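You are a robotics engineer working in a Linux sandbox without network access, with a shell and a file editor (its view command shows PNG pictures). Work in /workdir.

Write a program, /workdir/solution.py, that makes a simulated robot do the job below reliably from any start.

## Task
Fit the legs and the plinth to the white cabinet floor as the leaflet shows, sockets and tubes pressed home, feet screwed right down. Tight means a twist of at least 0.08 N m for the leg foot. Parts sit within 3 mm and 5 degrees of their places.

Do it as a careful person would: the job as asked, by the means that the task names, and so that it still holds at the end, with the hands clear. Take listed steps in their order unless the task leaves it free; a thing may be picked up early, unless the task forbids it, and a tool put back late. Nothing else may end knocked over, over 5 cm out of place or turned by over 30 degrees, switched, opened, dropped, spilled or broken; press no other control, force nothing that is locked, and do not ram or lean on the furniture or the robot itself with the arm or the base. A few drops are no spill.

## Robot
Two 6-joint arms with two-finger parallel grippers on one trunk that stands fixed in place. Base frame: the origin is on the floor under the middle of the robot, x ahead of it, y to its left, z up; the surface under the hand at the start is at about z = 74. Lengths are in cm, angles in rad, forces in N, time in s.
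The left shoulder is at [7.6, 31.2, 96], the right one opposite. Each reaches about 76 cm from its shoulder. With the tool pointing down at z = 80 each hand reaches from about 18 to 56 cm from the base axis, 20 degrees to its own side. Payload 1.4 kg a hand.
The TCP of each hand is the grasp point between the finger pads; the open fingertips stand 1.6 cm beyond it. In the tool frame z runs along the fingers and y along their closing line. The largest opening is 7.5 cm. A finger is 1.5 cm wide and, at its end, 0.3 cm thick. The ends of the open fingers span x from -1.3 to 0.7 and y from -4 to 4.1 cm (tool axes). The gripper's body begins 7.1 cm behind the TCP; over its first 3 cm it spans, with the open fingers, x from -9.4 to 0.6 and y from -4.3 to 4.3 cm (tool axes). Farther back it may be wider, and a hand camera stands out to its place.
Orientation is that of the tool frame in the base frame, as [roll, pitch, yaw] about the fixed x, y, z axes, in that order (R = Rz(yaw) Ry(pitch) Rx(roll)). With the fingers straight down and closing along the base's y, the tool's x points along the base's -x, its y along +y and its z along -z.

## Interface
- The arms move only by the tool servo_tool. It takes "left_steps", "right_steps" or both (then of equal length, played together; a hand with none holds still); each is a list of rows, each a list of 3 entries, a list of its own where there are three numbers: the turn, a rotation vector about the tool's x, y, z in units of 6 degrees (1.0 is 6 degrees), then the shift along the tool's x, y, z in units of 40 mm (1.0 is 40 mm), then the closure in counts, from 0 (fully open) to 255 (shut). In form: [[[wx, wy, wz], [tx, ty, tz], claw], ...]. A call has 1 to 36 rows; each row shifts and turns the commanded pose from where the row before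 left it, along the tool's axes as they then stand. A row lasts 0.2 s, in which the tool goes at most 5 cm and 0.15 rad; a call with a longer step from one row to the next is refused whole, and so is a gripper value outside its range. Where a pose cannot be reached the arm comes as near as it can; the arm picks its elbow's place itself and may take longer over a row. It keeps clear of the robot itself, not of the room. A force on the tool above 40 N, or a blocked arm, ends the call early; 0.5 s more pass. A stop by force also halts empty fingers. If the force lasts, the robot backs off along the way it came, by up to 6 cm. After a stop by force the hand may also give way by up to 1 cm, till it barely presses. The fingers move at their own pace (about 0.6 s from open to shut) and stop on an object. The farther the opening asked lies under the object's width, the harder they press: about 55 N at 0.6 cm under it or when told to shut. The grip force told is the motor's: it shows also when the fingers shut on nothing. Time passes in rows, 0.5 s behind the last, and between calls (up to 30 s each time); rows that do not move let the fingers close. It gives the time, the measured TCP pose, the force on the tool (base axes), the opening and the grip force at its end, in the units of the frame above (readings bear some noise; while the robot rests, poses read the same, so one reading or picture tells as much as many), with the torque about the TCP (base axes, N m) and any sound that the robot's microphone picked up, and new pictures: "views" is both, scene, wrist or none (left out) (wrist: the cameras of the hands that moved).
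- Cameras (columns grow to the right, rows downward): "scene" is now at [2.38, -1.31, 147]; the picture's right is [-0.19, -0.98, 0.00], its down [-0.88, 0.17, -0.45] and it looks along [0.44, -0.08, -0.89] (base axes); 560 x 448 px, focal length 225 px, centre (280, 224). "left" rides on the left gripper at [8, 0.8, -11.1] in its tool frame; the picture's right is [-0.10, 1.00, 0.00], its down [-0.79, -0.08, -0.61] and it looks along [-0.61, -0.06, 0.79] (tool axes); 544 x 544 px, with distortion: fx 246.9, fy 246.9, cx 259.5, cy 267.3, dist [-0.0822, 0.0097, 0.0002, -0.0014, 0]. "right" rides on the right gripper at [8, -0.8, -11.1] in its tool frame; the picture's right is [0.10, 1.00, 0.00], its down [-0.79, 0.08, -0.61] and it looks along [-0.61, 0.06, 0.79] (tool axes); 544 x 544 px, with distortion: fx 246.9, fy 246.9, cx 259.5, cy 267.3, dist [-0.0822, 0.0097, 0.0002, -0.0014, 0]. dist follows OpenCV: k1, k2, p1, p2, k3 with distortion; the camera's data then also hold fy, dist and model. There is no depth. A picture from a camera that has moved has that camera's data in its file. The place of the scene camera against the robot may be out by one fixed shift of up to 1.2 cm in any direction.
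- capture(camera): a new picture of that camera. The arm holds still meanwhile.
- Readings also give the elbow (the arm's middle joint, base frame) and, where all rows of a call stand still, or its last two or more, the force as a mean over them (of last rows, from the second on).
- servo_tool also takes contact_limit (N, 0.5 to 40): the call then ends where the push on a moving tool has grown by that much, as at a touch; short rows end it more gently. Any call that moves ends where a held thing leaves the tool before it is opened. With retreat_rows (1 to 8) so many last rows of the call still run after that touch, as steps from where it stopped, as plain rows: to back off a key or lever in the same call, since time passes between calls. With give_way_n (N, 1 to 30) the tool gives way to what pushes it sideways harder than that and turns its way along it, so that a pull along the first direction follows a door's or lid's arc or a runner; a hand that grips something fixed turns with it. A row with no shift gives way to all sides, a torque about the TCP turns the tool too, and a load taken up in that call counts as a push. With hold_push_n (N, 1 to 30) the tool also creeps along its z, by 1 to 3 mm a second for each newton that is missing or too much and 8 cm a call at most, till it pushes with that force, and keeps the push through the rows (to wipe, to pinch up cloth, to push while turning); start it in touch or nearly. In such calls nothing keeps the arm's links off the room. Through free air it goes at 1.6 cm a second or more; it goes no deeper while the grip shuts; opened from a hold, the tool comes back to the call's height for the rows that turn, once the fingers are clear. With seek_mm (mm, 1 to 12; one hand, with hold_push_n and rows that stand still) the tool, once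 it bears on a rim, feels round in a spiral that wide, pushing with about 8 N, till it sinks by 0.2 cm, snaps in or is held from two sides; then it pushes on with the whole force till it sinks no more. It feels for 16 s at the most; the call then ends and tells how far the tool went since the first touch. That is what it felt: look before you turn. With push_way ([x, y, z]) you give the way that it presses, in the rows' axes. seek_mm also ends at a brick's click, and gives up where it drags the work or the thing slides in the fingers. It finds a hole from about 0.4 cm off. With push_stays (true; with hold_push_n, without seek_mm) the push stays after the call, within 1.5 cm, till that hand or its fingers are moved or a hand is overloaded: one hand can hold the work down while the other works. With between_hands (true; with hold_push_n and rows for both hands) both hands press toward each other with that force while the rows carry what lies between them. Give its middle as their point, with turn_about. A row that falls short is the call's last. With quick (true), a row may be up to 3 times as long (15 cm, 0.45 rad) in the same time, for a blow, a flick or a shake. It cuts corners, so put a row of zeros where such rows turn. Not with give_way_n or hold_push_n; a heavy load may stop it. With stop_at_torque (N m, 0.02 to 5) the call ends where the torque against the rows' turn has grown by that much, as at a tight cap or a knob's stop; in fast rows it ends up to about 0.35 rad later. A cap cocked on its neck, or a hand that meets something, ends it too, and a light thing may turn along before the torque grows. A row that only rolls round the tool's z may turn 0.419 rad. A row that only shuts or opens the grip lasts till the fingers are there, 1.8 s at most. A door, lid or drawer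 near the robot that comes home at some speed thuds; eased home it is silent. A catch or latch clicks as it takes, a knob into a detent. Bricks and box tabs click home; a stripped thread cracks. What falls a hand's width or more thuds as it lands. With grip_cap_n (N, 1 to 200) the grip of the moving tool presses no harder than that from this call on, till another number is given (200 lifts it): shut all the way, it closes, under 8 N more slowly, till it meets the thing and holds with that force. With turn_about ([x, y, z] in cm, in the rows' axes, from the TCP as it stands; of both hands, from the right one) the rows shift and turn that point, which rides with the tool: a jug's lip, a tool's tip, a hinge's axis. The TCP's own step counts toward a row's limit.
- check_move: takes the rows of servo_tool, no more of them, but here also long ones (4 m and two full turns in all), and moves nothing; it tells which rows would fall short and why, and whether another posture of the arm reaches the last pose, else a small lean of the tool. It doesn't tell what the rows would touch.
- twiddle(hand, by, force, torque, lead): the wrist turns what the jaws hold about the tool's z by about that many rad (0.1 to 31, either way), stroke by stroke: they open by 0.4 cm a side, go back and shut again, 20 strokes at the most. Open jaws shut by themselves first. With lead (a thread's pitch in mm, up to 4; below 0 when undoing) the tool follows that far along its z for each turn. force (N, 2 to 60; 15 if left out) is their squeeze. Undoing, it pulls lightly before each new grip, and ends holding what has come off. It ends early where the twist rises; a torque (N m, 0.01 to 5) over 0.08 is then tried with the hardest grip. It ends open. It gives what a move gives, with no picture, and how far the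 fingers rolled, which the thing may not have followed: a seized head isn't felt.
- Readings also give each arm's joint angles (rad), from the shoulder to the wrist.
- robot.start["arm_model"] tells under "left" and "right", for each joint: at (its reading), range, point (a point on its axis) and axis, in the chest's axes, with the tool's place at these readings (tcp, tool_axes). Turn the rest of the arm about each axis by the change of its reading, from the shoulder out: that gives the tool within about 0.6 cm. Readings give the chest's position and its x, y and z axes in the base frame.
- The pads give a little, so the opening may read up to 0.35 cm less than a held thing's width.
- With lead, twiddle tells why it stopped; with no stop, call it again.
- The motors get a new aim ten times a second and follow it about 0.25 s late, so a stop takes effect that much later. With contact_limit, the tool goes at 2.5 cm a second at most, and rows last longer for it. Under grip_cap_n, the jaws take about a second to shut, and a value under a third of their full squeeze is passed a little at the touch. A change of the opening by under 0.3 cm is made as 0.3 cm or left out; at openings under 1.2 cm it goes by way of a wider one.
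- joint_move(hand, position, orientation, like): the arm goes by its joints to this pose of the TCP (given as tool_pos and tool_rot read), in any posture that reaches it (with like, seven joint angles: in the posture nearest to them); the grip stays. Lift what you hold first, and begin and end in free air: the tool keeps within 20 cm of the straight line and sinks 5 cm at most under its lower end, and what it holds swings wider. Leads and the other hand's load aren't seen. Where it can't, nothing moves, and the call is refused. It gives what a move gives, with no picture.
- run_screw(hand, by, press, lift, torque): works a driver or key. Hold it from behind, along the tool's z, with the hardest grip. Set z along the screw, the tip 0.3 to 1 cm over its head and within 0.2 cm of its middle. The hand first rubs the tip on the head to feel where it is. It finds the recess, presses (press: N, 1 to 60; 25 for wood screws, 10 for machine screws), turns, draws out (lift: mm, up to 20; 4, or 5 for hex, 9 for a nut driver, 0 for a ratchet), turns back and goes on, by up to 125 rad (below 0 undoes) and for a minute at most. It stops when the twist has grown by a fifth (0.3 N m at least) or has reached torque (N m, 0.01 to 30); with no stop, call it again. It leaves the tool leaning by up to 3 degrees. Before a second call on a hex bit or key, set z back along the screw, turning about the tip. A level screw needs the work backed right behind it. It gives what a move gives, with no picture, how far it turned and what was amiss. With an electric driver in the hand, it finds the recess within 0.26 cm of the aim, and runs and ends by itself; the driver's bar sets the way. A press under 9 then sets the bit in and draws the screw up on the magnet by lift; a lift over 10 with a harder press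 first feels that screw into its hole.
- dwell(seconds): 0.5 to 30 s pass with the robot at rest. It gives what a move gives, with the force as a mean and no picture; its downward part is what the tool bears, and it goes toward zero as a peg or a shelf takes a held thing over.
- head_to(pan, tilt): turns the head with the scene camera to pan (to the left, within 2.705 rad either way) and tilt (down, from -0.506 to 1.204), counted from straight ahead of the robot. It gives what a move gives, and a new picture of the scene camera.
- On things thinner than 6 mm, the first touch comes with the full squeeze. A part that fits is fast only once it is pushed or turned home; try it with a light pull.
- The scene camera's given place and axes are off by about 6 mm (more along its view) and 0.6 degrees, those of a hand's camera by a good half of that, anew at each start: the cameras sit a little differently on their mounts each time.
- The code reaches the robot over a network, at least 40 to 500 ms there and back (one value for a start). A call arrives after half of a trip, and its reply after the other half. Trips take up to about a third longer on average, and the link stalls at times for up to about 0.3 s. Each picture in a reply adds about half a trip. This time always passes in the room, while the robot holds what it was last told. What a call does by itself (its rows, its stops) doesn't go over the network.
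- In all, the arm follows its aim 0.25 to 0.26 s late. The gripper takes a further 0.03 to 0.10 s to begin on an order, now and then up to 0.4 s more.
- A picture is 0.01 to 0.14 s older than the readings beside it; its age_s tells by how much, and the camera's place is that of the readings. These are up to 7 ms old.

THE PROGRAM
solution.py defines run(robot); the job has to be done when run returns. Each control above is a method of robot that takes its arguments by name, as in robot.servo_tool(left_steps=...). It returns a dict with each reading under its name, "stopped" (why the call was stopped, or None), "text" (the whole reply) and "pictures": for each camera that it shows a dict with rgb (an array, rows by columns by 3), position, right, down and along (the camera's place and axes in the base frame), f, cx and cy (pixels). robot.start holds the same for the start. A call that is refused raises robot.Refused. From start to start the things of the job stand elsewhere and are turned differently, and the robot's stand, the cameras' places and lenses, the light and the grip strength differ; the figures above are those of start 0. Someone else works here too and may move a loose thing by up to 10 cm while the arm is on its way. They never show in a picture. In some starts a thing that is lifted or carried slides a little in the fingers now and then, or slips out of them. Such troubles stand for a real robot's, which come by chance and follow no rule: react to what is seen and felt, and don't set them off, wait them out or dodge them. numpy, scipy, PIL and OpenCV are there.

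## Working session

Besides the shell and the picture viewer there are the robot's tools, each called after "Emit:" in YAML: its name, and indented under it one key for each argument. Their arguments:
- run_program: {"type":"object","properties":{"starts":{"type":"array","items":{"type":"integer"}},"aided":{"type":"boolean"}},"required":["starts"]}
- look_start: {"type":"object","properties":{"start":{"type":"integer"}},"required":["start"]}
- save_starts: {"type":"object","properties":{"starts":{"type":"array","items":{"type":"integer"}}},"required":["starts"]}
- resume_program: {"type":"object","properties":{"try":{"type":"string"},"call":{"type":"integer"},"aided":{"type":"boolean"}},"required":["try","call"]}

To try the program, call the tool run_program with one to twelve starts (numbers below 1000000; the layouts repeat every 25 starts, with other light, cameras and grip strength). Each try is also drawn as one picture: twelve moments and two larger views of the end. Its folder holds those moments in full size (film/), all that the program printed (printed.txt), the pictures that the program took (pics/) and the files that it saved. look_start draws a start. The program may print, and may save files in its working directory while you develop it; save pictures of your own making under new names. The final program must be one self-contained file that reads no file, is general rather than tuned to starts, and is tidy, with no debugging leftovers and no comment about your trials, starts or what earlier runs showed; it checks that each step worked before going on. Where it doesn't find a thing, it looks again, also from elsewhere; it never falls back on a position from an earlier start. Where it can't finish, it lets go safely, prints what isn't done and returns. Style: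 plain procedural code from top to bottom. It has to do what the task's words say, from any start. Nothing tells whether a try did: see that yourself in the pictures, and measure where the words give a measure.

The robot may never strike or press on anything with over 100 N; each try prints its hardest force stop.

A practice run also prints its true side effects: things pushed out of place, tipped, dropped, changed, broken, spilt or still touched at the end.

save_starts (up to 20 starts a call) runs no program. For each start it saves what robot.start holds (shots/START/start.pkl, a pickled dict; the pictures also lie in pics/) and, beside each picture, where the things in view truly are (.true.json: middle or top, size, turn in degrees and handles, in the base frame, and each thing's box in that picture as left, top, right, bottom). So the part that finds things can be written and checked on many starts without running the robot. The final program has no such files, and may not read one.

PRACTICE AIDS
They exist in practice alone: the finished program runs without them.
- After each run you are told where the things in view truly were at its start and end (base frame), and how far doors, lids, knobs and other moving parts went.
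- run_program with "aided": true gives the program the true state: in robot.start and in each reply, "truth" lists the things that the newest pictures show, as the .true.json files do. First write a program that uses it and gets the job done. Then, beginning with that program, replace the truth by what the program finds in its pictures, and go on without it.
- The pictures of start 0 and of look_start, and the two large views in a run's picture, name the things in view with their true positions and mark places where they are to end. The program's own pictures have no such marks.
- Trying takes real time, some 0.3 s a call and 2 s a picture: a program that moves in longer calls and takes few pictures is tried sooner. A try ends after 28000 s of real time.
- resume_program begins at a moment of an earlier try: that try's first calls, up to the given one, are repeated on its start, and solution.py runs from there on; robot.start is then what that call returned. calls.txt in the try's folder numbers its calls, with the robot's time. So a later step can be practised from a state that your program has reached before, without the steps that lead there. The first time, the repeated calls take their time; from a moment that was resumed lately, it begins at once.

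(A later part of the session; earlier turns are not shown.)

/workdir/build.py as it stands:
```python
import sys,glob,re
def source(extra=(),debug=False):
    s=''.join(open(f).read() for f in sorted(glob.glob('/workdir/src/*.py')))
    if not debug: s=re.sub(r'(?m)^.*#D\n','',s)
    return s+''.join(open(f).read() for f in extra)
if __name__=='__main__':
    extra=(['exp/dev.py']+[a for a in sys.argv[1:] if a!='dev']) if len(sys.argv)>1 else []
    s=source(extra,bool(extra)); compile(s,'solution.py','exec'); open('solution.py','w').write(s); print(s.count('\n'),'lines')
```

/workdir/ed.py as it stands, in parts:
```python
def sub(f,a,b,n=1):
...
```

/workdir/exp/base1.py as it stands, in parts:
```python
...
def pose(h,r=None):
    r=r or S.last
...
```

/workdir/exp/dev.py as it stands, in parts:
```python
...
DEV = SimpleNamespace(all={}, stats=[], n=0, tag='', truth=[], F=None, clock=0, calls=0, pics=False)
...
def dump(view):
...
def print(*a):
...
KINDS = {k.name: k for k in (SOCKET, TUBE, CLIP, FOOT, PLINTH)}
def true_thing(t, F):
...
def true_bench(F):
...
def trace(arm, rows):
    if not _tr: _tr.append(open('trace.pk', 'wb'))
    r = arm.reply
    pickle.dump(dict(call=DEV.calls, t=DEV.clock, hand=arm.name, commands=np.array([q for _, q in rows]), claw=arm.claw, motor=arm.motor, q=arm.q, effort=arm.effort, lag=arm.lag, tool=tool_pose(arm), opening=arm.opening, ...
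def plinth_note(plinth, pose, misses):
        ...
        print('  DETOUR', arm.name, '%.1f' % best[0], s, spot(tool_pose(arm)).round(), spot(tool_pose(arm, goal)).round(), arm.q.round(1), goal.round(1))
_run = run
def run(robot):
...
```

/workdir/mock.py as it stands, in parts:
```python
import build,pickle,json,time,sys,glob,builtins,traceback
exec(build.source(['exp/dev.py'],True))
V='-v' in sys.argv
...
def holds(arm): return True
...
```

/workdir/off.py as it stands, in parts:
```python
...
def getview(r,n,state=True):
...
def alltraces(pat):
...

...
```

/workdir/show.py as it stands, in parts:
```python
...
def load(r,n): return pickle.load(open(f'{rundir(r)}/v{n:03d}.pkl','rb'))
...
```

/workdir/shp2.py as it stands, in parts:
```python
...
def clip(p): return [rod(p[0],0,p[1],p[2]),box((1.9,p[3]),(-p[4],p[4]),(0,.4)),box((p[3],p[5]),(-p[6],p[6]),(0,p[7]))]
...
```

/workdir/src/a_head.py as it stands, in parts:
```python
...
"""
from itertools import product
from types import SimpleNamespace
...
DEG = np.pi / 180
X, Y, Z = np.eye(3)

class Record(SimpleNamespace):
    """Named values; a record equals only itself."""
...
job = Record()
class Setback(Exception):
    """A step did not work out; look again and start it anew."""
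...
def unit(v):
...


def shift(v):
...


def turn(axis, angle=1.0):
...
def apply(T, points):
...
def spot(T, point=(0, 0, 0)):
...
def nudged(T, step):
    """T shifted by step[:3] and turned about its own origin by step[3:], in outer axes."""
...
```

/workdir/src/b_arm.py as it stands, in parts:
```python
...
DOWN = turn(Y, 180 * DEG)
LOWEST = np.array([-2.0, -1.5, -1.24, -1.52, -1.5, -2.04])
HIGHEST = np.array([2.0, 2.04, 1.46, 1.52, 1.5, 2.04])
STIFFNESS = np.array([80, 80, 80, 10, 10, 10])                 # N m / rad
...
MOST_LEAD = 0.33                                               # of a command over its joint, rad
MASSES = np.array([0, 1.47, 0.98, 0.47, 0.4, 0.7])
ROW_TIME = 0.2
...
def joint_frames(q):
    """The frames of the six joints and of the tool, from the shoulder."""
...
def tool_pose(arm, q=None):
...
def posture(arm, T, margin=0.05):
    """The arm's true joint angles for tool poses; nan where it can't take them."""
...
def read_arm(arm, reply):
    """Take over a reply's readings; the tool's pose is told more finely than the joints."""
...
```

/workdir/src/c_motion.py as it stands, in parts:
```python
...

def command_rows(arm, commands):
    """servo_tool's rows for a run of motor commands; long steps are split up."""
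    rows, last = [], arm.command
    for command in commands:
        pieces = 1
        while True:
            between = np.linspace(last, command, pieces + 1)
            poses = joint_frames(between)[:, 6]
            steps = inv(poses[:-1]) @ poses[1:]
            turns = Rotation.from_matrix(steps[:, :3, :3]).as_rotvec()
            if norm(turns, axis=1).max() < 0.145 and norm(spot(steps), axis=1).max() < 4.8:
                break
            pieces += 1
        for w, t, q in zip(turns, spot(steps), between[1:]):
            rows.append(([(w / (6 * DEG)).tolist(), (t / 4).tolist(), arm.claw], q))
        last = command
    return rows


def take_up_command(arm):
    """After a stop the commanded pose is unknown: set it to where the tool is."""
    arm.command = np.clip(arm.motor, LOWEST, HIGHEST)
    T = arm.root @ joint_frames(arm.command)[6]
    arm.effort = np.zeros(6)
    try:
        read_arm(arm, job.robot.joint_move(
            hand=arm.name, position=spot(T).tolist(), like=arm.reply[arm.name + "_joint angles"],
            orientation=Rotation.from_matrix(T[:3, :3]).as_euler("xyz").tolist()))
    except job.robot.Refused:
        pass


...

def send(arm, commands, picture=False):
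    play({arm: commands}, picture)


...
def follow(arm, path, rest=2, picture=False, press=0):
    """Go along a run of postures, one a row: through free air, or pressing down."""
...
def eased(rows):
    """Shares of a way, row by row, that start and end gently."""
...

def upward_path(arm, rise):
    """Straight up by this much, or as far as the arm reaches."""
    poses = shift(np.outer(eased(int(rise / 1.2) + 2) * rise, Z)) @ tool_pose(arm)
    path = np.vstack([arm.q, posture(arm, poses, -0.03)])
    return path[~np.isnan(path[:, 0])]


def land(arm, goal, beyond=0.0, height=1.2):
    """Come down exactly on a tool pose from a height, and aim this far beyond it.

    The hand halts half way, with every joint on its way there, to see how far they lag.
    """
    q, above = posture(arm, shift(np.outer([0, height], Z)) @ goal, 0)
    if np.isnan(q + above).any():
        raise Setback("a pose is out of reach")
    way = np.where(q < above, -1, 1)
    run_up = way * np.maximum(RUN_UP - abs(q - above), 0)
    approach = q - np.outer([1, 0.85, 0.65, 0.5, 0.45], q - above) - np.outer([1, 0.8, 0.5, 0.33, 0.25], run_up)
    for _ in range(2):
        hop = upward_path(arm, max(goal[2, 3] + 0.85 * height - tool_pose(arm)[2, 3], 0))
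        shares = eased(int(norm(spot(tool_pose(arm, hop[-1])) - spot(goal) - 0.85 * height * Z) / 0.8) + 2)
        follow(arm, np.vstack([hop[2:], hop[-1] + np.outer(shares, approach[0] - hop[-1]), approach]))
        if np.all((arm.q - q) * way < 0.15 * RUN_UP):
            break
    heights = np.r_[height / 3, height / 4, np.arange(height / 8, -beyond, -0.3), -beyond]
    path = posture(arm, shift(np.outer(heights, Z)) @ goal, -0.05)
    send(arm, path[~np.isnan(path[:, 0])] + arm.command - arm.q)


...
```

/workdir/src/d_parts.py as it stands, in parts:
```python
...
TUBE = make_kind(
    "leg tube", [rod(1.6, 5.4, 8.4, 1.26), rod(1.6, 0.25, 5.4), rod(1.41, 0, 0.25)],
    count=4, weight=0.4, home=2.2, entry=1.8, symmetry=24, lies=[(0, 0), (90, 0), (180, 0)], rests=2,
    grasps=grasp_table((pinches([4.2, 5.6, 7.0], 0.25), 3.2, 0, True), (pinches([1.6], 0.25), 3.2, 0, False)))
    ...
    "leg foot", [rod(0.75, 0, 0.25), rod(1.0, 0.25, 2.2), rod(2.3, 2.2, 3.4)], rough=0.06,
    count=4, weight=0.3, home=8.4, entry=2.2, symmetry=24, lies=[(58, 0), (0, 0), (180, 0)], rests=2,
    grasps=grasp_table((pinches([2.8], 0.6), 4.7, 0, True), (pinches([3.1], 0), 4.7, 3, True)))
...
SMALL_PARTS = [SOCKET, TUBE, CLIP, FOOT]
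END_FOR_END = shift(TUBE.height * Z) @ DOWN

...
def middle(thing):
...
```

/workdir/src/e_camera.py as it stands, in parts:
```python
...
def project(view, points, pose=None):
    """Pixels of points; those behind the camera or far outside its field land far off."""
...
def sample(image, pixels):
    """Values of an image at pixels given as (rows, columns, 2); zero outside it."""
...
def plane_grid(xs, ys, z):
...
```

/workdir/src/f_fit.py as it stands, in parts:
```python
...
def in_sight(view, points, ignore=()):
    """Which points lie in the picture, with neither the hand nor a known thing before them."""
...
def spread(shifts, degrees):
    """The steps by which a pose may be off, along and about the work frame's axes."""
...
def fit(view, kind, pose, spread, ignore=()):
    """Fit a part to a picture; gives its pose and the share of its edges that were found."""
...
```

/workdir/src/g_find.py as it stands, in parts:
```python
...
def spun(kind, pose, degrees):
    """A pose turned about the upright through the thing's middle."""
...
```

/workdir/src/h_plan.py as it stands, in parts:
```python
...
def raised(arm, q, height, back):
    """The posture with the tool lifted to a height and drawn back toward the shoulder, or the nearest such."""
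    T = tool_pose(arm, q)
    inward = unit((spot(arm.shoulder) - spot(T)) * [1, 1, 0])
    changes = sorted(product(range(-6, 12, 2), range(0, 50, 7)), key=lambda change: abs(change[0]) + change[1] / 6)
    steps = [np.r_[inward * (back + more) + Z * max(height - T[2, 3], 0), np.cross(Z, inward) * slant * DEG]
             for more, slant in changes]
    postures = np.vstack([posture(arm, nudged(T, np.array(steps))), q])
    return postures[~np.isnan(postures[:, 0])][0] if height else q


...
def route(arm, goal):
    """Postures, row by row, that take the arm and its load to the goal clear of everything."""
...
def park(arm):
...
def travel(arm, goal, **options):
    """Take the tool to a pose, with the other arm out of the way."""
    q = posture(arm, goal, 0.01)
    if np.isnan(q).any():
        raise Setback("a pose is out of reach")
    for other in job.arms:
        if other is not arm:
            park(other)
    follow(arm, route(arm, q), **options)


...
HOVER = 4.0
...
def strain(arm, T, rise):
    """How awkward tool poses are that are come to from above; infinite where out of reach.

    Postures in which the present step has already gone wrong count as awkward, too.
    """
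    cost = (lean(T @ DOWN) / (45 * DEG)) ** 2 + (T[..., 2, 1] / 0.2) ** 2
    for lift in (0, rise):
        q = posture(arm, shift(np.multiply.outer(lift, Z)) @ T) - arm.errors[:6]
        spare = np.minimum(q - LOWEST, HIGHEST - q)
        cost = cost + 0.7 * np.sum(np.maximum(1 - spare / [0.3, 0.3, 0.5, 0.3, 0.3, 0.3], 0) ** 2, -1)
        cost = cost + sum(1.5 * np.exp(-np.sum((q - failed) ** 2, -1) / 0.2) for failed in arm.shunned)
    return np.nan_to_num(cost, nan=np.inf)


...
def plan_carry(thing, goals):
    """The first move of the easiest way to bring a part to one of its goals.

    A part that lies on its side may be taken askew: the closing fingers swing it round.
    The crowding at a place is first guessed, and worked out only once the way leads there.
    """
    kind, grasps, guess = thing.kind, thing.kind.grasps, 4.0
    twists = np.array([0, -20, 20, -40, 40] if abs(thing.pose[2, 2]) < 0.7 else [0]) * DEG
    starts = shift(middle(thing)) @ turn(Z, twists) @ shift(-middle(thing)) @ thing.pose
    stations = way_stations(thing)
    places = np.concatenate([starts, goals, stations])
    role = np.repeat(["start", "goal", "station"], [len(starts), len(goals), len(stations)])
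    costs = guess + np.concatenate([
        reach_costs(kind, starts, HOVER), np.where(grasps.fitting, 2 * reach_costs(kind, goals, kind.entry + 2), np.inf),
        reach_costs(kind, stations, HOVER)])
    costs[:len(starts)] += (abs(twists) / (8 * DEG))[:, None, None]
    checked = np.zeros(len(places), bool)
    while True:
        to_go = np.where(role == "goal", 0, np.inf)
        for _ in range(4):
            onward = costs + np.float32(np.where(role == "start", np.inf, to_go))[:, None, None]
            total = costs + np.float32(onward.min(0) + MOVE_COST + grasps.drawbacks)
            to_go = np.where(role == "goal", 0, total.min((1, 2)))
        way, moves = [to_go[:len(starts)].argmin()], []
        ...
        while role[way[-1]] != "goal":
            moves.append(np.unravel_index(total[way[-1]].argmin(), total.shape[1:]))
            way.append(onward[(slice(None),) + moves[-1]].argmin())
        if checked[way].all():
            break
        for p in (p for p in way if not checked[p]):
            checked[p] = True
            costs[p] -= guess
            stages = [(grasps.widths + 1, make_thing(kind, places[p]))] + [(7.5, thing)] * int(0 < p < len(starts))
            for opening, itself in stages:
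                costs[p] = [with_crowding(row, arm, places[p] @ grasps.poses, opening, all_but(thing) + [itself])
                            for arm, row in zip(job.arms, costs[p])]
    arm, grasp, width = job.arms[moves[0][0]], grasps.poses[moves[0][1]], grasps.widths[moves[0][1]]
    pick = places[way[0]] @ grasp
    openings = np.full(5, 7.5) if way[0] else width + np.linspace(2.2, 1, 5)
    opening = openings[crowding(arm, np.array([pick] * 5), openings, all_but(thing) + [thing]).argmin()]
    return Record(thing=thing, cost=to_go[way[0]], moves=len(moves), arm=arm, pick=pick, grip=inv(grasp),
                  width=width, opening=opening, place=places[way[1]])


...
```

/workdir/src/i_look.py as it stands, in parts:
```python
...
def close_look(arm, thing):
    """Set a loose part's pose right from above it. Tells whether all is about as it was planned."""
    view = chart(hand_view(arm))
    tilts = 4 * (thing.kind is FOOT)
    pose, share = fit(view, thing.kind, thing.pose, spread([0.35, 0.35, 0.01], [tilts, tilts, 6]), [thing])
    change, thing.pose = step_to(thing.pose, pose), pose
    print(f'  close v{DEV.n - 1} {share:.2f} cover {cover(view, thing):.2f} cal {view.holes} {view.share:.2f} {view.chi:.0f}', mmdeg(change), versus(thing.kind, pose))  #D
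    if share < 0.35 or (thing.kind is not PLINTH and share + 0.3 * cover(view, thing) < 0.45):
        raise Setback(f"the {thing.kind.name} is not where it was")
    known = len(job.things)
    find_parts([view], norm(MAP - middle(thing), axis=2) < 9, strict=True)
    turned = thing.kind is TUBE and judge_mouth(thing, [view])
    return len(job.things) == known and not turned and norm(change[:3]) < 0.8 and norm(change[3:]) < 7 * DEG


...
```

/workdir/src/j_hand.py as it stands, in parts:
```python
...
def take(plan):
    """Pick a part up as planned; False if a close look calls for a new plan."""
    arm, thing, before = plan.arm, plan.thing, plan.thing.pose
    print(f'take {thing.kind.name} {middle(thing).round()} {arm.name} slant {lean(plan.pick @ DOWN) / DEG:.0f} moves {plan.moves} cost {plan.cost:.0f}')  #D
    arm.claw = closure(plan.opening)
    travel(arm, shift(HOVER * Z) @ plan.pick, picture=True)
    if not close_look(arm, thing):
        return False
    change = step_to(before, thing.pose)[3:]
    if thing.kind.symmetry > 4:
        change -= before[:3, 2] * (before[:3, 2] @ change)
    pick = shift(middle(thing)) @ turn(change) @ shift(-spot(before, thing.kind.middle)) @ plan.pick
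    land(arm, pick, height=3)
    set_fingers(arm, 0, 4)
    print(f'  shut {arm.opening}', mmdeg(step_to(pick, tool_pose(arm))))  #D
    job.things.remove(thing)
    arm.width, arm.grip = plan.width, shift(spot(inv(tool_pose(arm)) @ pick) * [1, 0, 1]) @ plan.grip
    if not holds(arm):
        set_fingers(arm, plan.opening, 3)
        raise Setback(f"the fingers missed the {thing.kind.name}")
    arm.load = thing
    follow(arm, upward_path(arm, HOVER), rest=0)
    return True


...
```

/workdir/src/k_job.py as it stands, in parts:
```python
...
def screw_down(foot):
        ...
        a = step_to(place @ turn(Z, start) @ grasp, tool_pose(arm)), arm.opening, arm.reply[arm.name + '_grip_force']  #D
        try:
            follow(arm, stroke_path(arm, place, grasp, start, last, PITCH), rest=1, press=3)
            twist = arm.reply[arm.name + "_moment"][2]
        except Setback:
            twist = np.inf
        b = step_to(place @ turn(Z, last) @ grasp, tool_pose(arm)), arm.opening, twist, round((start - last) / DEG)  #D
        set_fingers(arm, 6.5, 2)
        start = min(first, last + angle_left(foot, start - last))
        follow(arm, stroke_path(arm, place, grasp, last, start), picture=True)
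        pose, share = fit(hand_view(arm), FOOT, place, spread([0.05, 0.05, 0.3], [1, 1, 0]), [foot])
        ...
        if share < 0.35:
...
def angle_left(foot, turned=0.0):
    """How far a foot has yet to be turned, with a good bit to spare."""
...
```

```bash
cd /workdir && cat > /tmp/a.py <<'E'
exec(open('off.py').read())
np.set_printoptions(precision=2)
rows=[]
for name,T in alltraces('02[1-4]*'):
    last={}
    for i,t in enumerate(T):
        p=last.get(t.hand);last[t.hand]=t
        if p is None or 'push' in t.by or 'set_fingers' in t.by: continue
        C=np.vstack([p.commands[-1],t.commands])
        if C[:,2].min()>-0.9: continue
        D=np.diff(C,axis=0);m=C[1:,2]<-0.9
        if not m.any(): continue
        L=[l for l in t.text.split('\n') if 'stopped' in l]
        bend=m&(D[:,2]>0.002)&(D[:,1]<-0.002)
        print(name[:3],name[9:],t.call,t.by[-3][:9],'j3 %.2f>%.2f min %.2f'%(p.motor[2],t.motor[2],C[:,2].min()),'dmax',abs(D[m]).max(0)[1:4],'opp at %.2f'%(C[1:,2][bend].min() if bend.any() else 0),L[0][30:70] if L else '')
E
python3 /tmp/a.py | awk '$8<-1.0 || /force|block/' | cut -c1-130 | head -70
```

```text
024 0 7 calibrate j3 -0.20>-1.06 min -1.06 dmax [0.03 0.03 0.01] opp at 0.00 
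024 0 8 calibrate j3 -1.06>-1.06 min -1.06 dmax [0.02 0.01 0.05] opp at 0.00 
024 0 9 calibrate j3 -1.06>-1.14 min -1.12 dmax [0.01 0.04 0.03] opp at 0.00 
024 0 10 calibrate j3 -1.14>-0.16 min -1.12 dmax [0.07 0.08 0.07] opp at -1.07 
024 11 50 travel j3 -0.48>-0.94 min -1.05 dmax [0.07 0.07 0.09] opp at -0.98 
024 11 80 let_go j3 -0.91>-1.13 min -1.10 dmax [0.06 0.05 0.06] opp at 0.00 
024 11 84 free_hand j3 -1.10>-1.17 min -1.22 dmax [0.02 0.09 0.08] opp at 0.00 
024 11 85 travel j3 -1.17>-0.08 min -1.22 dmax [0.05 0.07 0.09] opp at -1.17 
024 11 101 set_aside j3 -1.17>-1.13 min -1.24 dmax [0.04 0.21 0.1 ] opp at 0.00 the force on the tool passed its limit a
024 11 103 set_aside j3 -1.13>-1.14 min -1.24 dmax [0.05 0.13 0.1 ] opp at -1.11 the arm was blocked; the commanded pose 
024 11 105 set_aside j3 -1.14>-1.13 min -1.24 dmax [0.04 0.1  0.09] opp at -1.14 the force on the tool passed its limit a
024 11 107 set_aside j3 -1.13>-1.15 min -1.21 dmax [0.03 0.07 0.09] opp at -1.14 
024 11 108 travel j3 -1.15>0.03 min -1.20 dmax [0.1  0.11 0.11] opp at -1.09 
024 11 136 travel j3 0.35>-1.03 min -1.07 dmax [0.04 0.07 0.03] opp at -1.07 
024 11 137 land j3 -1.03>-1.06 min -1.16 dmax [0.08 0.06 0.05] opp at -1.16 
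024 11 138 land j3 -1.06>-1.04 min -1.17 dmax [0.08 0.07 0.07] opp at -1.16 
024 11 139 feel_in j3 -1.04>-1.10 min -1.14 dmax [0.04 0.05 0.01] opp at 0.00 
024 11 142 land j3 -1.00>-1.00 min -1.07 dmax [0.07 0.05 0.07] opp at -1.02 
024 11 143 land j3 -1.00>-1.01 min -1.07 dmax [0.08 0.05 0.08] opp at -1.01 
024 11 147 land j3 -0.95>-1.00 min -1.10 dmax [0.1  0.06 0.05] opp at -1.09 
024 11 148 land j3 -1.00>-1.03 min -1.10 dmax [0.07 0.07 0.05] opp at -1.09 
024 11 149 feel_in j3 -1.03>-0.99 min -1.03 dmax [0.   0.01 0.01] opp at 0.00 
024 11 152 land j3 -0.91>-1.03 min -1.13 dmax [0.11 0.09 0.06] opp at -1.11 
024 11 153 land j3 -1.03>-1.07 min -1.12 dmax [0.06 0.06 0.07] opp at -1.11 
024 11 154 feel_in j3 -1.07>-1.03 min -1.06 dmax [0.01 0.02 0.02] opp at -1.04 
024 11 157 feel_in j3 -1.02>-1.10 min -1.13 dmax [0.02 0.05 0.05] opp at 0.00 
024 11 158 set_aside j3 -1.10>-1.13 min -1.24 dmax [0.05 0.07 0.12] opp at -1.10 
024 11 159 travel j3 -1.13>0.52 min -1.24 dmax [0.07 0.08 0.11] opp at -1.16 
024 11 171 travel j3 0.26>-0.93 min -1.12 dmax [0.08 0.1  0.11] opp at -1.02 
024 11 173 land j3 -0.87>-0.94 min -0.94 dmax [0.08 0.04 0.04] opp at 0.00 the force on the tool passed its limit a
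024 11 175 set_aside j3 -0.94>-1.00 min -1.03 dmax [0.07 0.05 0.05] opp at 0.00 
024 11 176 travel j3 -1.00>0.28 min -1.03 dmax [0.1  0.08 0.07] opp at -0.96 
024 11 215 travel j3 0.67>-0.87 min -1.06 dmax [0.08 0.1  0.11] opp at -0.97 
024 11 223 let_go j3 -0.86>-0.97 min -1.01 dmax [0.08 0.04 0.05] opp at 0.00 
024 11 224 travel j3 -0.97>0.06 min -1.17 dmax [0.1  0.1  0.09] opp at -1.10 
024 11 241 travel j3 -0.22>-1.07 min -1.08 dmax [0.14 0.19 0.15] opp at -1.06 
024 11 243 free_hand j3 -1.07>-1.13 min -1.24 dmax [0.07 0.09 0.09] opp at 0.00 
024 11 244 travel j3 -1.13>-1.00 min -1.24 dmax [0.11 0.15 0.13] opp at -1.10 
024 11 245 travel j3 -1.00>-1.00 min -1.07 dmax [0. 0. 0.] opp at 0.00 
024 11 247 free_hand j3 -1.04>-1.16 min -1.24 dmax [0.06 0.09 0.14] opp at -1.04 
024 11 248 travel j3 -1.16>-0.76 min -1.24 dmax [0.1  0.13 0.12] opp at -1.11 
024 11 251 free_hand j3 -0.73>-1.00 min -1.05 dmax [0.08 0.05 0.05] opp at 0.00 
024 11 252 park j3 -1.00>-0.19 min -1.05 dmax [0.1  0.08 0.04] opp at -0.97 
024 11 270 drag j3 -0.96>-0.96 min -1.01 dmax [0.02 0.01 0.01] opp at 0.00 
024 11 271 drag j3 -0.96>-0.30 min -1.01 dmax [0.09 0.06 0.03] opp at -0.95 
024 11 277 travel j3 -0.46>-0.94 min -1.06 dmax [0.02 0.05 0.09] opp at 0.00 
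024 11 279 land j3 -0.94>-1.06 min -1.10 dmax [0.06 0.07 0.05] opp at -1.09 
024 11 280 drag j3 -1.06>-1.07 min -1.10 dmax [0.01 0.01 0.01] opp at 0.00 
024 11 281 drag j3 -1.07>-0.24 min -1.10 dmax [0.09 0.05 0.03] opp at -1.05 
024 11 288 travel j3 -0.20>-0.92 min -1.02 dmax [0.04 0.06 0.09] opp at 0.00 
024 11 289 land j3 -0.92>-1.06 min -1.12 dmax [0.06 0.08 0.05] opp at -1.09 
024 11 290 land j3 -1.06>-1.09 min -1.13 dmax [0.13 0.09 0.04] opp at -1.03 
024 11 291 drag j3 -1.09>-1.08 min -1.16 dmax [0.01 0.01 0.02] opp at 0.00 
024 11 292 drag j3 -1.08>-0.44 min -1.16 dmax [0.1  0.1  0.07] opp at -1.07 
024 11 294 travel j3 -0.42>-0.98 min -1.03 dmax [0.01 0.1  0.18] opp at 0.00 
024 11 295 travel j3 -0.98>-0.76 min -1.02 dmax [0.02 0.06 0.04] opp at -0.96 
024 11 297 travel j3 -0.88>-1.00 min -1.05 dmax [0.06 0.04 0.14] opp at 0.00 
024 11 298 travel j3 -1.00>-0.92 min -1.05 dmax [0.06 0.03 0.11] opp at 0.00 
024 11 309 travel j3 -0.41>-1.08 min -1.17 dmax [0.07 0.11 0.  ] opp at -1.16 
024 11 311 free_hand j3 -1.08>-1.11 min -1.24 dmax [0.06 0.08 0.06] opp at -1.08 the force on the tool passed its limit a
024 11 314 free_hand j3 -1.09>-1.09 min -1.24 dmax [0.05 0.05 0.05] opp at -1.09 the force on the tool passed its limit a
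024 11 317 free_hand j3 -1.08>-1.10 min -1.24 dmax [0.06 0.05 0.06] opp at -1.08 the force on the tool passed its limit a
024 11 320 free_hand j3 -1.10>-1.10 min -1.24 dmax [0.04 0.05 0.11] opp at -1.10 the force on the tool passed its limit a
024 11 323 free_hand j3 -1.10>-1.12 min -1.23 dmax [0.09 0.06 0.06] opp at 0.00 
024 11 324 travel j3 -1.12>-1.10 min -1.23 dmax [0.12 0.22 0.2 ] opp at -1.16  the arm was blocked (hand on something 
024 11 327 free_hand j3 -1.13>-1.08 min -1.24 dmax [0.05 0.04 0.04] opp at 0.00 the force on the tool passed its limit a
024 11 330 free_hand j3 -1.08>-1.12 min -1.20 dmax [0.05 0.05 0.07] opp at 0.00 the force on the tool passed its limit a
024 11 333 free_hand j3 -1.09>-1.11 min -1.24 dmax [0.04 0.05 0.11] opp at -1.09 the force on the tool passed its limit a
024 11 336 free_hand j3 -1.10>-1.11 min -1.22 dmax [0.09 0.05 0.06] opp at -1.10 the force on the tool passed its limit a
024 13 133 travel j3 -0.64>-0.11 min -1.12 dmax [0.02 0.13 0.16] opp at -1.08 
```

```bash
cd /workdir && cat ed.py && grep -h "left the tool" runs/024_start2/log.txt | head -2 | cut -c1-250; cat > /tmp/a.py <<'E'
exec(open('off.py').read())
import re,collections
c=collections.Counter()
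for name,T in alltraces('02*'):
    for t in T:
        for l in t.text.split('\n'):
            if not re.match(r'(clock|left_|right_|chest|head)',l): c[re.sub(r'[-\d.]+','#',l).replace('left','H').replace('right','H')[:200]]+=1
for k,v in c.most_common(30): print(v,k)
E
python3 /tmp/a.py; sed -n 1,200p mock.py | grep -n "def \|class "
```

```text
def sub(f,a,b,n=1):
    f=path(f);s=open(f).read(); assert s.count(a)>=1,(f,a); open(f,'w').write(s.replace(a,b) if n==0 else s.replace(a,b,n))
def between(f,a,b,new):
    f=path(f);s=open(f).read(); i=s.index(a); j=s.index(b,i) if b else len(s); open(f,'w').write(s[:i]+new+s[j:])
def path(f):
    import glob
    return glob.glob(f'/workdir/src/{f}_*.py')[0] if len(f)==1 else f
 587 2095 Setback with plinth board 1: a move was stopped: stopped in row 5 (right hand): the held thing left the tool; the commanded pose is now the measured one
3715 H joints allow a turn about the tool's z of: [#, #]
1019 stops so far: #, the hardest at # N
329 stops so far: #
52 heard: snap
17 stopped in row # (H hand): the arm was blocked; the commanded pose is now the measured one
13 stopped in row # (H hand): the force on the tool passed its limit at # N (the readings are from after the stop); the commanded pose is now the measured one
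5 H hand out of reach, approached as far as the arm can: row # (row #: the arm can't take that pose from this posture; short by # cm and # rad)
4 stopped in row # (H hand): the held thing H the tool; the commanded pose is now the measured one
1 stopped in row # (H hand): the arm was blocked (hand on something outside); the commanded pose is now the measured one
1 H hand out of reach, approached as far as the arm can: row # (row #: the arm is stretched; short by # cm and # rad)
1 H hand out of reach, approached as far as the arm can: row # (row #: the arm would meet the robot's body; short by # cm and # rad)
5:def print(*a):
13:def motor_command(arm,q,way,effort): return q-arm.errors[:6]
14:def true_angles(arm,errors): return arm.motor+errors[:6]
15:def play(moves,picture=False):
27:def holds(arm): return True
28:def hand_view(arm): return None
29:def close_look(arm,thing): return True
30:def look_in_hand(arm): pass
31:def judge_mouth(*a): return False
32:def survey(*a): pass
33:def scene_view(): pass
34:def look_at(*a): pass
35:def fit(view,kind,pose,spread,ignore=()):
42:def plinth_note(*a): pass
43:def setup(s):
```

```bash
cd /workdir && cat > /tmp/p.py <<'E'
from ed import *
sub('a','from itertools import product','import re\nfrom itertools import product')
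sub('a','X, Y, Z = np.eye(3)\n','X, Y, Z = np.eye(3)\n\n')
sub('b','MASSES = ','STRETCHED = -0.85                                              # the elbow, beyond which the arm is clumsy\nMASSES = ')
between('c','def command_rows','def send(','''def command_rows(last, commands):
    """Turns and shifts of the tool for a run of motor commands, and the command after each; long steps are split up."""
    rows = []
    for command in commands:
        pieces = 1
        while True:
            between = np.linspace(last, command, pieces + 1)
            poses = joint_frames(between)[:, 6]
            steps = inv(poses[:-1]) @ poses[1:]
            turns = Rotation.from_matrix(steps[:, :3, :3]).as_rotvec()
            if norm(turns, axis=1).max() < 0.145 and norm(spot(steps), axis=1).max() < 4.8:
                break
            pieces += 1
        rows += zip((turns / (6 * DEG)).tolist(), (spot(steps) / 4).tolist(), between[1:])
        last = command
    return rows


def take_up_command(arm):
    """Set the commanded pose, which strays from its reckoning over many rows, to where the tool is."""
    command = np.clip(arm.motor, LOWEST, HIGHEST)
    T = arm.root @ joint_frames(command)[6]
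    try:
        reply = job.robot.joint_move(
            hand=arm.name, position=spot(T).tolist(), like=arm.reply[arm.name + "_joint angles"],
            orientation=Rotation.from_matrix(T[:3, :3]).as_euler("xyz").tolist())
    except job.robot.Refused:
        print('    refused')  #D
        return
    arm.command, arm.effort = command, np.zeros(6)
    read_arm(arm, reply)


def harmless(stop, arm, aim):
    """Whether a stop came only from the arm's trailing its aim, or from fingers that were to hold nothing."""
    trailing = "blocked" in stop and "on something" not in stop
    return (trailing or ("left the tool" in stop and not arm.load)) and abs(aim - arm.motor).max() < 0.15


def play(moves, picture=False):
    """Send each of these arms its run of motor commands; the runs are played together."""
    while any(map(len, moves.values())):
        runs = {arm: command_rows(arm.command, np.clip(commands, LOWEST, HIGHEST)) for arm, commands in moves.items()}
        count = max(map(len, runs.values()))
        for rows in runs.values():
            rows += [([0, 0, 0], [0, 0, 0], rows[-1][2])] * (count - len(rows))
        steps = {arm.name + "_steps": [[w, t, arm.claw] for w, t, _ in rows[:36]] for arm, rows in runs.items()}
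        reply = job.robot.servo_tool(**steps, views="wrist" if picture and count <= 36 else "none",
                                     grip_cap_n=job.squeeze)
        job.heard += str(reply.get("heard") or "")
        stop = reply["stopped"]
        done = min([count, 36] + [int(row) for row in re.findall(r"in row (\\d+)", stop or "")])
        if stop or "out of reach" in reply["text"]: stop_note(reply, count)  #D
        for arm, rows in runs.items():
            arm.command = rows[done - 1][2]
            read_arm(arm, reply)
            trace(arm, rows[:36])  #D
            if stop:
                arm.command = arm.motor
            if len(runs) == 1 and (stop or "out of reach" in reply["text"]):
                take_up_command(arm)
        if stop and not all(harmless(stop, arm, rows[done - 1][2] - arm.effort / STIFFNESS) for arm, rows in runs.items()):
            raise Setback(f"a move was {stop}")
        moves = {arm: [command for _, _, command in rows[done:]] for arm, rows in runs.items()}


''')
between('c','def upward_path','def land(','''def upward_path(arm, rise):
    """Up by this much; the fingers slant outward rather than the arm should stretch."""
    start, path = tool_pose(arm), [arm.q]
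    slants = np.outer(np.arange(0, 45, 0.5) * DEG, unit(np.cross(spot(start) - spot(arm.shoulder), Z)))
    for lift in eased(int(rise / 1.2) + 2) * rise:
        postures = posture(arm, nudged(shift(lift * Z) @ start, np.c_[0 * slants, slants]), -0.03)
        path += list(postures[postures[:, 2] > min(arm.q[2], STRETCHED) - 0.01][:1])
    return np.array(path)


''')
sub('d','END_FOR_END = shift(TUBE.height * Z) @ DOWN','END_FOR_END = shift(TUBE.height * Z) @ turn(X, np.pi)')
sub('d','lies=[(58, 0), (0, 0), (180, 0)]','lies=[(58, 0), (0, 0), (180, 0), (90, 0)]')
sub('h','''    postures = np.vstack([posture(arm, nudged(T, np.array(steps))), q])
    return postures[~np.isnan(postures[:, 0])][0] if height else q''','''    postures = np.vstack([posture(arm, nudged(T, np.array(steps))), q])
    return postures[postures[:, 2] >= min(q[2], STRETCHED)][0] if height else q''')
sub('h','''            park(other)
    follow(arm, route(arm, q), **options)''','''            park(other)
    take_up_command(arm)
    follow(arm, route(arm, q), **options)''')
sub('h','''[0.3, 0.3, 0.5, 0.3, 0.3, 0.3], 0) ** 2, -1)
''','''0.3, 0) ** 2, -1)
        cost = cost + np.maximum(1 + (STRETCHED - q[..., 2]) / 0.25, 0) ** 2
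''')
sub('h','''    A part that lies on its side may be taken askew: the closing fingers swing it round.
''','''    A tube that lies on its side may be taken askew: the closing fingers swing it round.
''')
sub('h','''    twists = np.array([0, -20, 20, -40, 40] if abs(thing.pose[2, 2]) < 0.7 else [0]) * DEG
''','''    upright = abs(thing.pose[2, 2]) > 0.95
    skews = [0, -20, 20, -40, 40] if kind is TUBE else [0]
    twists = np.array(range(0, 360, max(360 // kind.symmetry, 30)) if upright else skews) * DEG
''')
sub('h','''    starts = shift(middle(thing)) @ turn(Z, twists) @ shift(-middle(thing)) @ thing.pose
''','''    starts = thing.pose @ turn(Z, twists) if upright else spun(kind, thing.pose, twists / DEG)
    askew = abs(twists) * (not upright)
''')
sub('h','(abs(twists) / (8 * DEG))','(askew / (8 * DEG))')
sub('h','int(0 < p < len(starts))','int(p < len(starts) and askew[p] > 0)')
sub('h','np.full(5, 7.5) if way[0] else','np.full(5, 7.5) if askew[way[0]] else')
sub('i','''< 0.45):
        raise Setback(f"the {thing.kind.name} is not where it was")''','''< 0.45):
        job.things.remove(thing)
        raise Setback(f"the {thing.kind.name} is not where it was")''')
sub('j','land(arm, pick, height=3)','land(arm, pick, height=HOVER)')
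sub('k','''        start = min(first, last + angle_left(foot, start - last))
''','''        take_up_command(arm)
        start = min(first, last + angle_left(foot, start - last))
''')
sub('exp/dev.py','[q for _, q in rows]','[q for _, _, q in rows]')
sub('exp/dev.py','_run = run','''def stop_note(reply, count):
    print('    STOP', count, ' '.join(l for l in reply['text'].split('\\n') if 'stopped' in l or 'reach' in l).replace('; the commanded pose is now the measured one', '').replace('approached as far as the arm can', '')[:130])
_run = run''')
E
python3 /tmp/p.py && cat mock.py mk.sh | sed -n 1,90p
```

```text
import build,pickle,json,time,sys,glob,builtins,traceback
exec(build.source(['exp/dev.py'],True))
V='-v' in sys.argv
out=[]
def print(*a):
    s=' '.join(map(str,a))
    if V: builtins.print(s)
    elif s.startswith('take'): w=s.split(); out.append(w[2][0].upper()+w[-7][0]+w[-5]+'/'+w[-1])
    elif 'hover slant' in s: out[-1]+='>'+s.split()[2]
    elif 'stroke' in s or 'fork' in s or 'drag' in s: out.append('('+' '.join(w[:3] for w in s.split()[1:] if w not in('slant','span','cost'))+')')
    elif 'Setback' in s or 'HIT' in s or 'DETOUR' in s or s.startswith('Not'): out.append('\n   '+s)
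DAMPING=DAMPING*0
def motor_command(arm,q,way,effort): return q-arm.errors[:6]
def true_angles(arm,errors): return arm.motor+errors[:6]
def play(moves,picture=False):
    for arm,c in moves.items():
        c=np.array(c); assert np.isfinite(c).all()
        c=np.clip(c,LOWEST,HIGHEST); DEV.clock+=(.2*len(command_rows(arm,c))+.75)/len(moves)
        arm.opening=arm.width-.08 if arm.load else 7.5*(1-arm.claw/255)
        if arm.claw<255 or arm.load:
            th=job.things+job.bench; g=arm_gaps(arm,c+arm.errors[:6],arm.opening,th,bool(arm.load)).min(1)
            g0=arm_gaps(arm,c+arm.errors[:6],arm.opening,th).min(1)
            by=[f.name for f in traceback.extract_stack()[-6:-1]]
            if g0.min()<-.15 and not {'bear','clamp','press'}&set(by) or g.min()<-.15 and 'travel' in by: print('HIT',th[g.argmin()].kind.name,g.min().round(1),by)
        arm.command=arm.motor=c[-1]; arm.q=true_angles(arm,arm.errors)
        if 'press' in [f.name for f in traceback.extract_stack()] and (not arm.load or '-t' not in sys.argv): job.heard+='snap'
def holds(arm): return True
def hand_view(arm): return None
def close_look(arm,thing): return True
def look_in_hand(arm): pass
def judge_mouth(*a): return False
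def survey(*a): pass
def scene_view(): pass
def look_at(*a): pass
def fit(view,kind,pose,spread,ignore=()):
    pose=pose.copy()
    if kind is FOOT:
        pose[2,3]=9.6 if ignore[0].seat is None else max(pose[2,3]-.15,FOOT.home)
        for a in job.arms: a.reply[a.name+'_moment']=[0,0,.3*(pose[2,3]==FOOT.home)]
    else: pose[2,3]=kind.home
    return pose,.8
def plinth_note(*a): pass
def setup(s):
    th={}
    for f in glob.glob(f'shots/{s%25}/pics/*.true.json'):
        for t in json.load(open(f))['things']: th[(t['name'],tuple(t['centre']))]=t
    pl=[t for t in th.values() if t['name']=='plinth board'][0];F=np.array([pl['centre'][0]+.5,pl['centre'][1]+41.6,74])
    vars(job).update(robot=SimpleNamespace(start=pickle.load(open(f'shots/{s%25}/start.pkl','rb')),Refused=KeyError),heard='',squeeze=200,dice=np.random.default_rng(0),base=shift(-F));job.arms=[make_arm('left',1),make_arm('right',-1)]
    rng=np.random.default_rng(s)
    for a in job.arms:
        a.shoulder=shift(-F)@a.root; a.errors[:12]+=rng.normal(size=12)*ERROR_SPREAD[:12]*np.r_[np.ones(6),.3,.3,.3,.5,.5,.5]
        a.q=rest_posture(a);a.motor=a.command=a.q-a.errors[:6]
    job.things=[true_thing(t,F) for t in th.values() if t['name'] in KINDS];job.bench=true_bench(F);DEV.clock=0
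    for t in loose(FOOT):
        if lean(t.pose)>.1:
            d=middle(t)-[-8,-28.5,0];k=abs(d[:2]).argmax();a=np.arctan2(*(np.eye(2)[k]*np.sign(d[k]))[::-1])+(s>=25)*rng.normal()*.5
            t.pose=shift(middle(t)*[1,1,0])@turn(Z,a)@resting(FOOT,(58,0))[0]
    return F
if __name__=='__main__':
    for s in [int(a) for a in sys.argv[1:] if a[0]!='-'] or range(25):
        F=setup(s);out.clear();t0=time.time();n=[len(loose(k)) for k in SMALL_PARTS]
        try: work()
        except Exception: out.append('\n'+traceback.format_exc()[-700:])
        builtins.print(s,F[:2],n if n!=[4,4,2,4] else '',' '.join(out),'%.0fs/%.0f'%(time.time()-t0,DEV.clock),flush=True)
#!/bin/bash
# mock runs on two processors, condensed
L=("$@"); [ ${#L[@]} = 0 ] && L=(`seq 0 24`); n=$(( (${#L[@]}+1)/2 ))
(python3 mock.py ${L[@]:0:$n} > v/m1.txt 2>&1 & python3 mock.py ${L[@]:$n} > v/m2.txt 2>&1; wait); cat v/m1.txt v/m2.txt > v/mock.txt
sed -E "s/ \((rig|lef)[^)]*\)//g; s/ [STCFB][rl][0-9]+\/([0-9]|[12][0-9])(>[0-9]+)?\b//g; s/'//g; s/, follow, send//" v/mock.txt | uniq -c | sed -E 's/^ +1 //' | cut -c1-250 | head -${N:-80}
```

```bash
cd /workdir && grep -c STRETCHED src/*.py | grep -v :0; python3 - <<'E'
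from ed import *
sub('mock.py','command_rows(arm,c)','command_rows(arm.command,c)')
sub('mock.py','def holds(arm)','def take_up_command(arm): pass\ndef holds(arm)')
E
./mk.sh
```

```text
src/b_arm.py:1
src/c_motion.py:1
src/h_plan.py:2
0 [ 49.5 -14. ]  Tl45/30 14s/1291
1 [44.5  1. ]  
     DETOUR right -0.4 robots trunk gap 0.3 at 2/39 [-18. -24.   6.] [  5. -11.  14.] [ 0.7  0.2  1.   0.6 -0.8  1.8] [ 0.3  0.4  0.3  0.1  0.3 -0.3]>45 16s/1245
2 [49.5 -4. ]  (pli cli [19 -8. 2.] [ 0. -10 0.] 40 19) 20s/1303
3 [ 44.5 -14. ]  16s/1266
4 [44.5 -9. ] [4, 4, 2, 3] 
     10    Setback with leg foot 4: there is no leg foot that can be taken 
   Not done: leg foot 4, plinth board 1 13s/917
5 [44.5 -9. ]  18s/1344
6 [ 44.5 -14. ]  18s/1321
7 [ 54.5 -14. ]  (leg tub [20 24. 2.] [-8 7. 0.] 50 23) (leg tub [26 34. 2.] [-7 -7. 0.] 70 39) (leg tub [19 28. 2.] [-1 -2. 0.] 55 14) (pli cli [ 20. -36 2.] [-2 4. 0.] 55 106) (pli cli [ 18. -32 2.] [-1 -2. 0.] 45 16) 31s/1392
8 [44.5 -4. ]  20s/1383
9 [ 39.5 -14. ]  22s/1255
10 [39.5  1. ]  23s/1348
11 [49.5 -4. ]  20s/1367
12 [ 39.5 -19. ] [4, 4, 2, 3] 
     10    Setback with leg foot 4: there is no leg foot that can be taken 
   Not done: leg foot 4, plinth board 1 14s/1039
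13 [ 39.5 -14. ]  Fr35/120 
     DETOUR right -0.4 leg foot gap 1.5 at 24/27 [ -9. -10.  16.] [-19. -21.   7.] [0.1 0.1 0.5 1.  0.  0.5] [-0.   0.5  0.7  0.9 -0.3 -0. ] 
   HIT robots trunk -0.3 [set_part, bring, take, land, send] 
   HIT robots trunk -0.3 [set_part, bring, take] 
     DETOUR right -0.3 leg foot gap 1.7 at 2/30 [-19. -21.   7.] [-9.  1.  9.] [-0.   0.5  0.7  0.9 -0.3 -0. ] [ 0.4  0.9 -0.1  1.3  0.2  0.7] 17s/1315
14 [ 49.5 -14. ] [4, 4, 2, 3] 
     10    Setback with leg foot 4: there is no leg foot that can be taken 
   Not done: leg foot 4, plinth board 1 16s/1044
15 [44.5 -4. ]  17s/1306
16 [ 54.5 -14. ]  (leg tub [18 35. 2.] [-8 5. 0.] 50 32) (pli cli [ 23. -25 2.] [-1 -3. 0.] 50 8) 22s/1258
17 [ 49.5 -14. ]  17s/1256
18 [49.5  1. ]  18s/1279
19 [ 54.5 -14. ]  (leg tub [26 42. 2.] [-6 8. 0.] 65 32) (pli cli [ 25. -24 2.] [-2 10. 0.] 50 38) (pli cli [ 23. -14 2.] [-5 5. 0.] 50 30) Cr50/38 23s/1314
20 [49.5 -9. ]  Tl45/31>45 (pli cli [ 19. -17 2.] [ -2. -10 0.] 35 17) 25s/1338
21 [ 44.5 -14. ]  20s/1335
22 [ 39.5 -14. ] [4, 4, 2, 3] 
     10    Setback with leg foot 4: there is no leg foot that can be taken 
   Not done: leg foot 4, plinth board 1 18s/1050
23 [ 44.5 -14. ]  19s/1306
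24 [49.5 -9. ]  (pli cli [ 15. -48 2.] [-9 -4. 0.] 30 21) 20s/1293
```

```bash
cd /workdir && ls runs | sed 's/_.*//' | uniq -c | tr '\n' ' '; ls runs/*/v*.pkl | wc -l; cat > mdata.py <<'E'
exec(open('off.py').read())
import os
part=int(sys.argv[1]);out=[]
dirs=[d for d in sorted(glob.glob('runs/0*')) if int(d[5:8])>=14 and glob.glob(d+'/v*.pkl')]
for d in dirs[part::2]:
    for f in sorted(glob.glob(d+'/v*.pkl')):
        n=int(f[-7:-4])
        try: v=getview(d[5:],n)
        except Exception as e: continue
        if v.arm is None or DEV.F is None: continue
        for a in job.arms: a.load=None
        job.things=[true_thing(t,DEV.F) for t in DEV.truth if t['name'] in KINDS]
        job.bench=true_bench(DEV.F)
        for th in [t for t in job.things if t.kind is TUBE]:
            eye=spot(inv(th.pose),spot(v.pose))
            if 0<eye[2]<TUBE.height: continue
            end=TUBE.height*Z*(eye[2]>4);facing=unit(eye-end)[2];pixel=norm(eye-end)/v.lens[0,0]/abs(facing)
            if pixel>.3 or sample(v.free,project(v,spot(th.pose,end)[None])[None])[0]<.99: continue
            pose,share=fit(v,TUBE,th.pose,spread([.35,.35,.1],[2,2,3]),[th])
            if share<.45: continue
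            g=plane_grid(*[np.linspace(-2,2,41)]*2,0);face=apply(pose,end+g);r=norm(g,axis=2)
            vis=in_sight(v,face.reshape(-1,3)+.5*np.sign(facing)*pose[:3,2],[th]).reshape(41,41)&(sample(v.free,project(v,face))>.99)
            if not vis[r<1.0].all(): continue
            px=project(v,face);lo=np.maximum(px.reshape(-1,2).min(0).astype(int)-6,0);hi=px.reshape(-1,2).max(0).astype(int)+7
            out.append(dict(run=d[5:],n=n,label=np.sign(facing),facing=abs(facing),pixel=pixel,share=share,crop=v.rgb[lo[1]:hi[1],lo[0]:hi[0]].astype(np.uint8),px=(px-lo).astype(np.float32),vis=vis,lying=abs(pose[2,2])<.5,z=middle(th)[2],eye=eye-end))
pickle.dump(out,open(f'v/mouth{part}.pkl','wb'));print(len(out))
E
(timeout 560 python3 mdata.py 0 & timeout 560 python3 mdata.py 1; wait)
```

```text
      1 003       1 004       3 005       1 006       1 007       1 008       1 009       1 010       1 011       1 012       1 013       1 014       8 015       1 016       1 017       2 018       4 019       4 020       2 021       4 022       1 023      12 024 2289
567
572
```

```bash
cd /workdir && cat > mfeat.py <<'E'
import pickle,numpy as np,cv2
D=pickle.load(open('v/mouth0.pkl','rb'))+pickle.load(open('v/mouth1.pkl','rb'))
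g=np.linspace(-2,2,41);R=np.hypot(*np.meshgrid(g,g))
def samp(im,px): return cv2.remap(im,px.astype(np.float32),None,cv2.INTER_LINEAR,borderMode=cv2.BORDER_REPLICATE)
def old(d):
    L=np.log(1+samp(cv2.GaussianBlur(d['crop'].astype(np.float32).mean(2),(0,0),1.0),d['px']));p=d['pixel']
    lo,hi=np.percentile(L[R<1.25-2*p],[8,92]);u=max(hi,np.percentile(L[abs(R-1.33)<.05],25)-.08)-lo
    return np.clip((u-.07-.25*p)/.06,-1,2)*min(.12/p,1.2)**2*(p<.25)
def sheet(L,name,n=96,cols=16):
    T=[]
    for d,s in L[:n]:
        px=cv2.resize(d['px'],(82,82),interpolation=cv2.INTER_LINEAR);im=cv2.remap(d['crop'].astype(np.float32),px,None,cv2.INTER_CUBIC)
        m=np.median(im[25:57,25:57]);im=np.ascontiguousarray(np.clip((im/m-1)*200+110,0,255).astype(np.uint8)[:,:,::-1]);cv2.putText(im,'%s%.1f p%.0f'%('M' if d['label']>0 else 'C',s,d['pixel']*100),(0,9),0,.33,(0,0,255));T.append(im)
    T+=[T[0]*0]*(-len(T)%cols)
    cv2.imwrite(name,np.vstack([np.hstack(T[i:i+cols]) for i in range(0,len(T),cols)]))
if __name__=='__main__':
    S=np.array([old(d) for d in D]);y=np.array([d['label'] for d in D])
    print(len(D),(y>0).sum(),'wrong',((S*y<0)&(y>0)).sum(),((S*y<0)&(y<0)).sum(),'bad',(S*y<-.5).sum())
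    o=np.argsort(S*y);rng=np.random.default_rng(0)
    sheet([(D[i],S[i]) for i in list(o[:48])+list(rng.permutation(np.where(y>0)[0])[:32])+list(rng.permutation(np.where(y<0)[0])[:32])],'v/a.png',112)
E
python3 mfeat.py
```

```text
1139 779 wrong 6 45 bad 19
```

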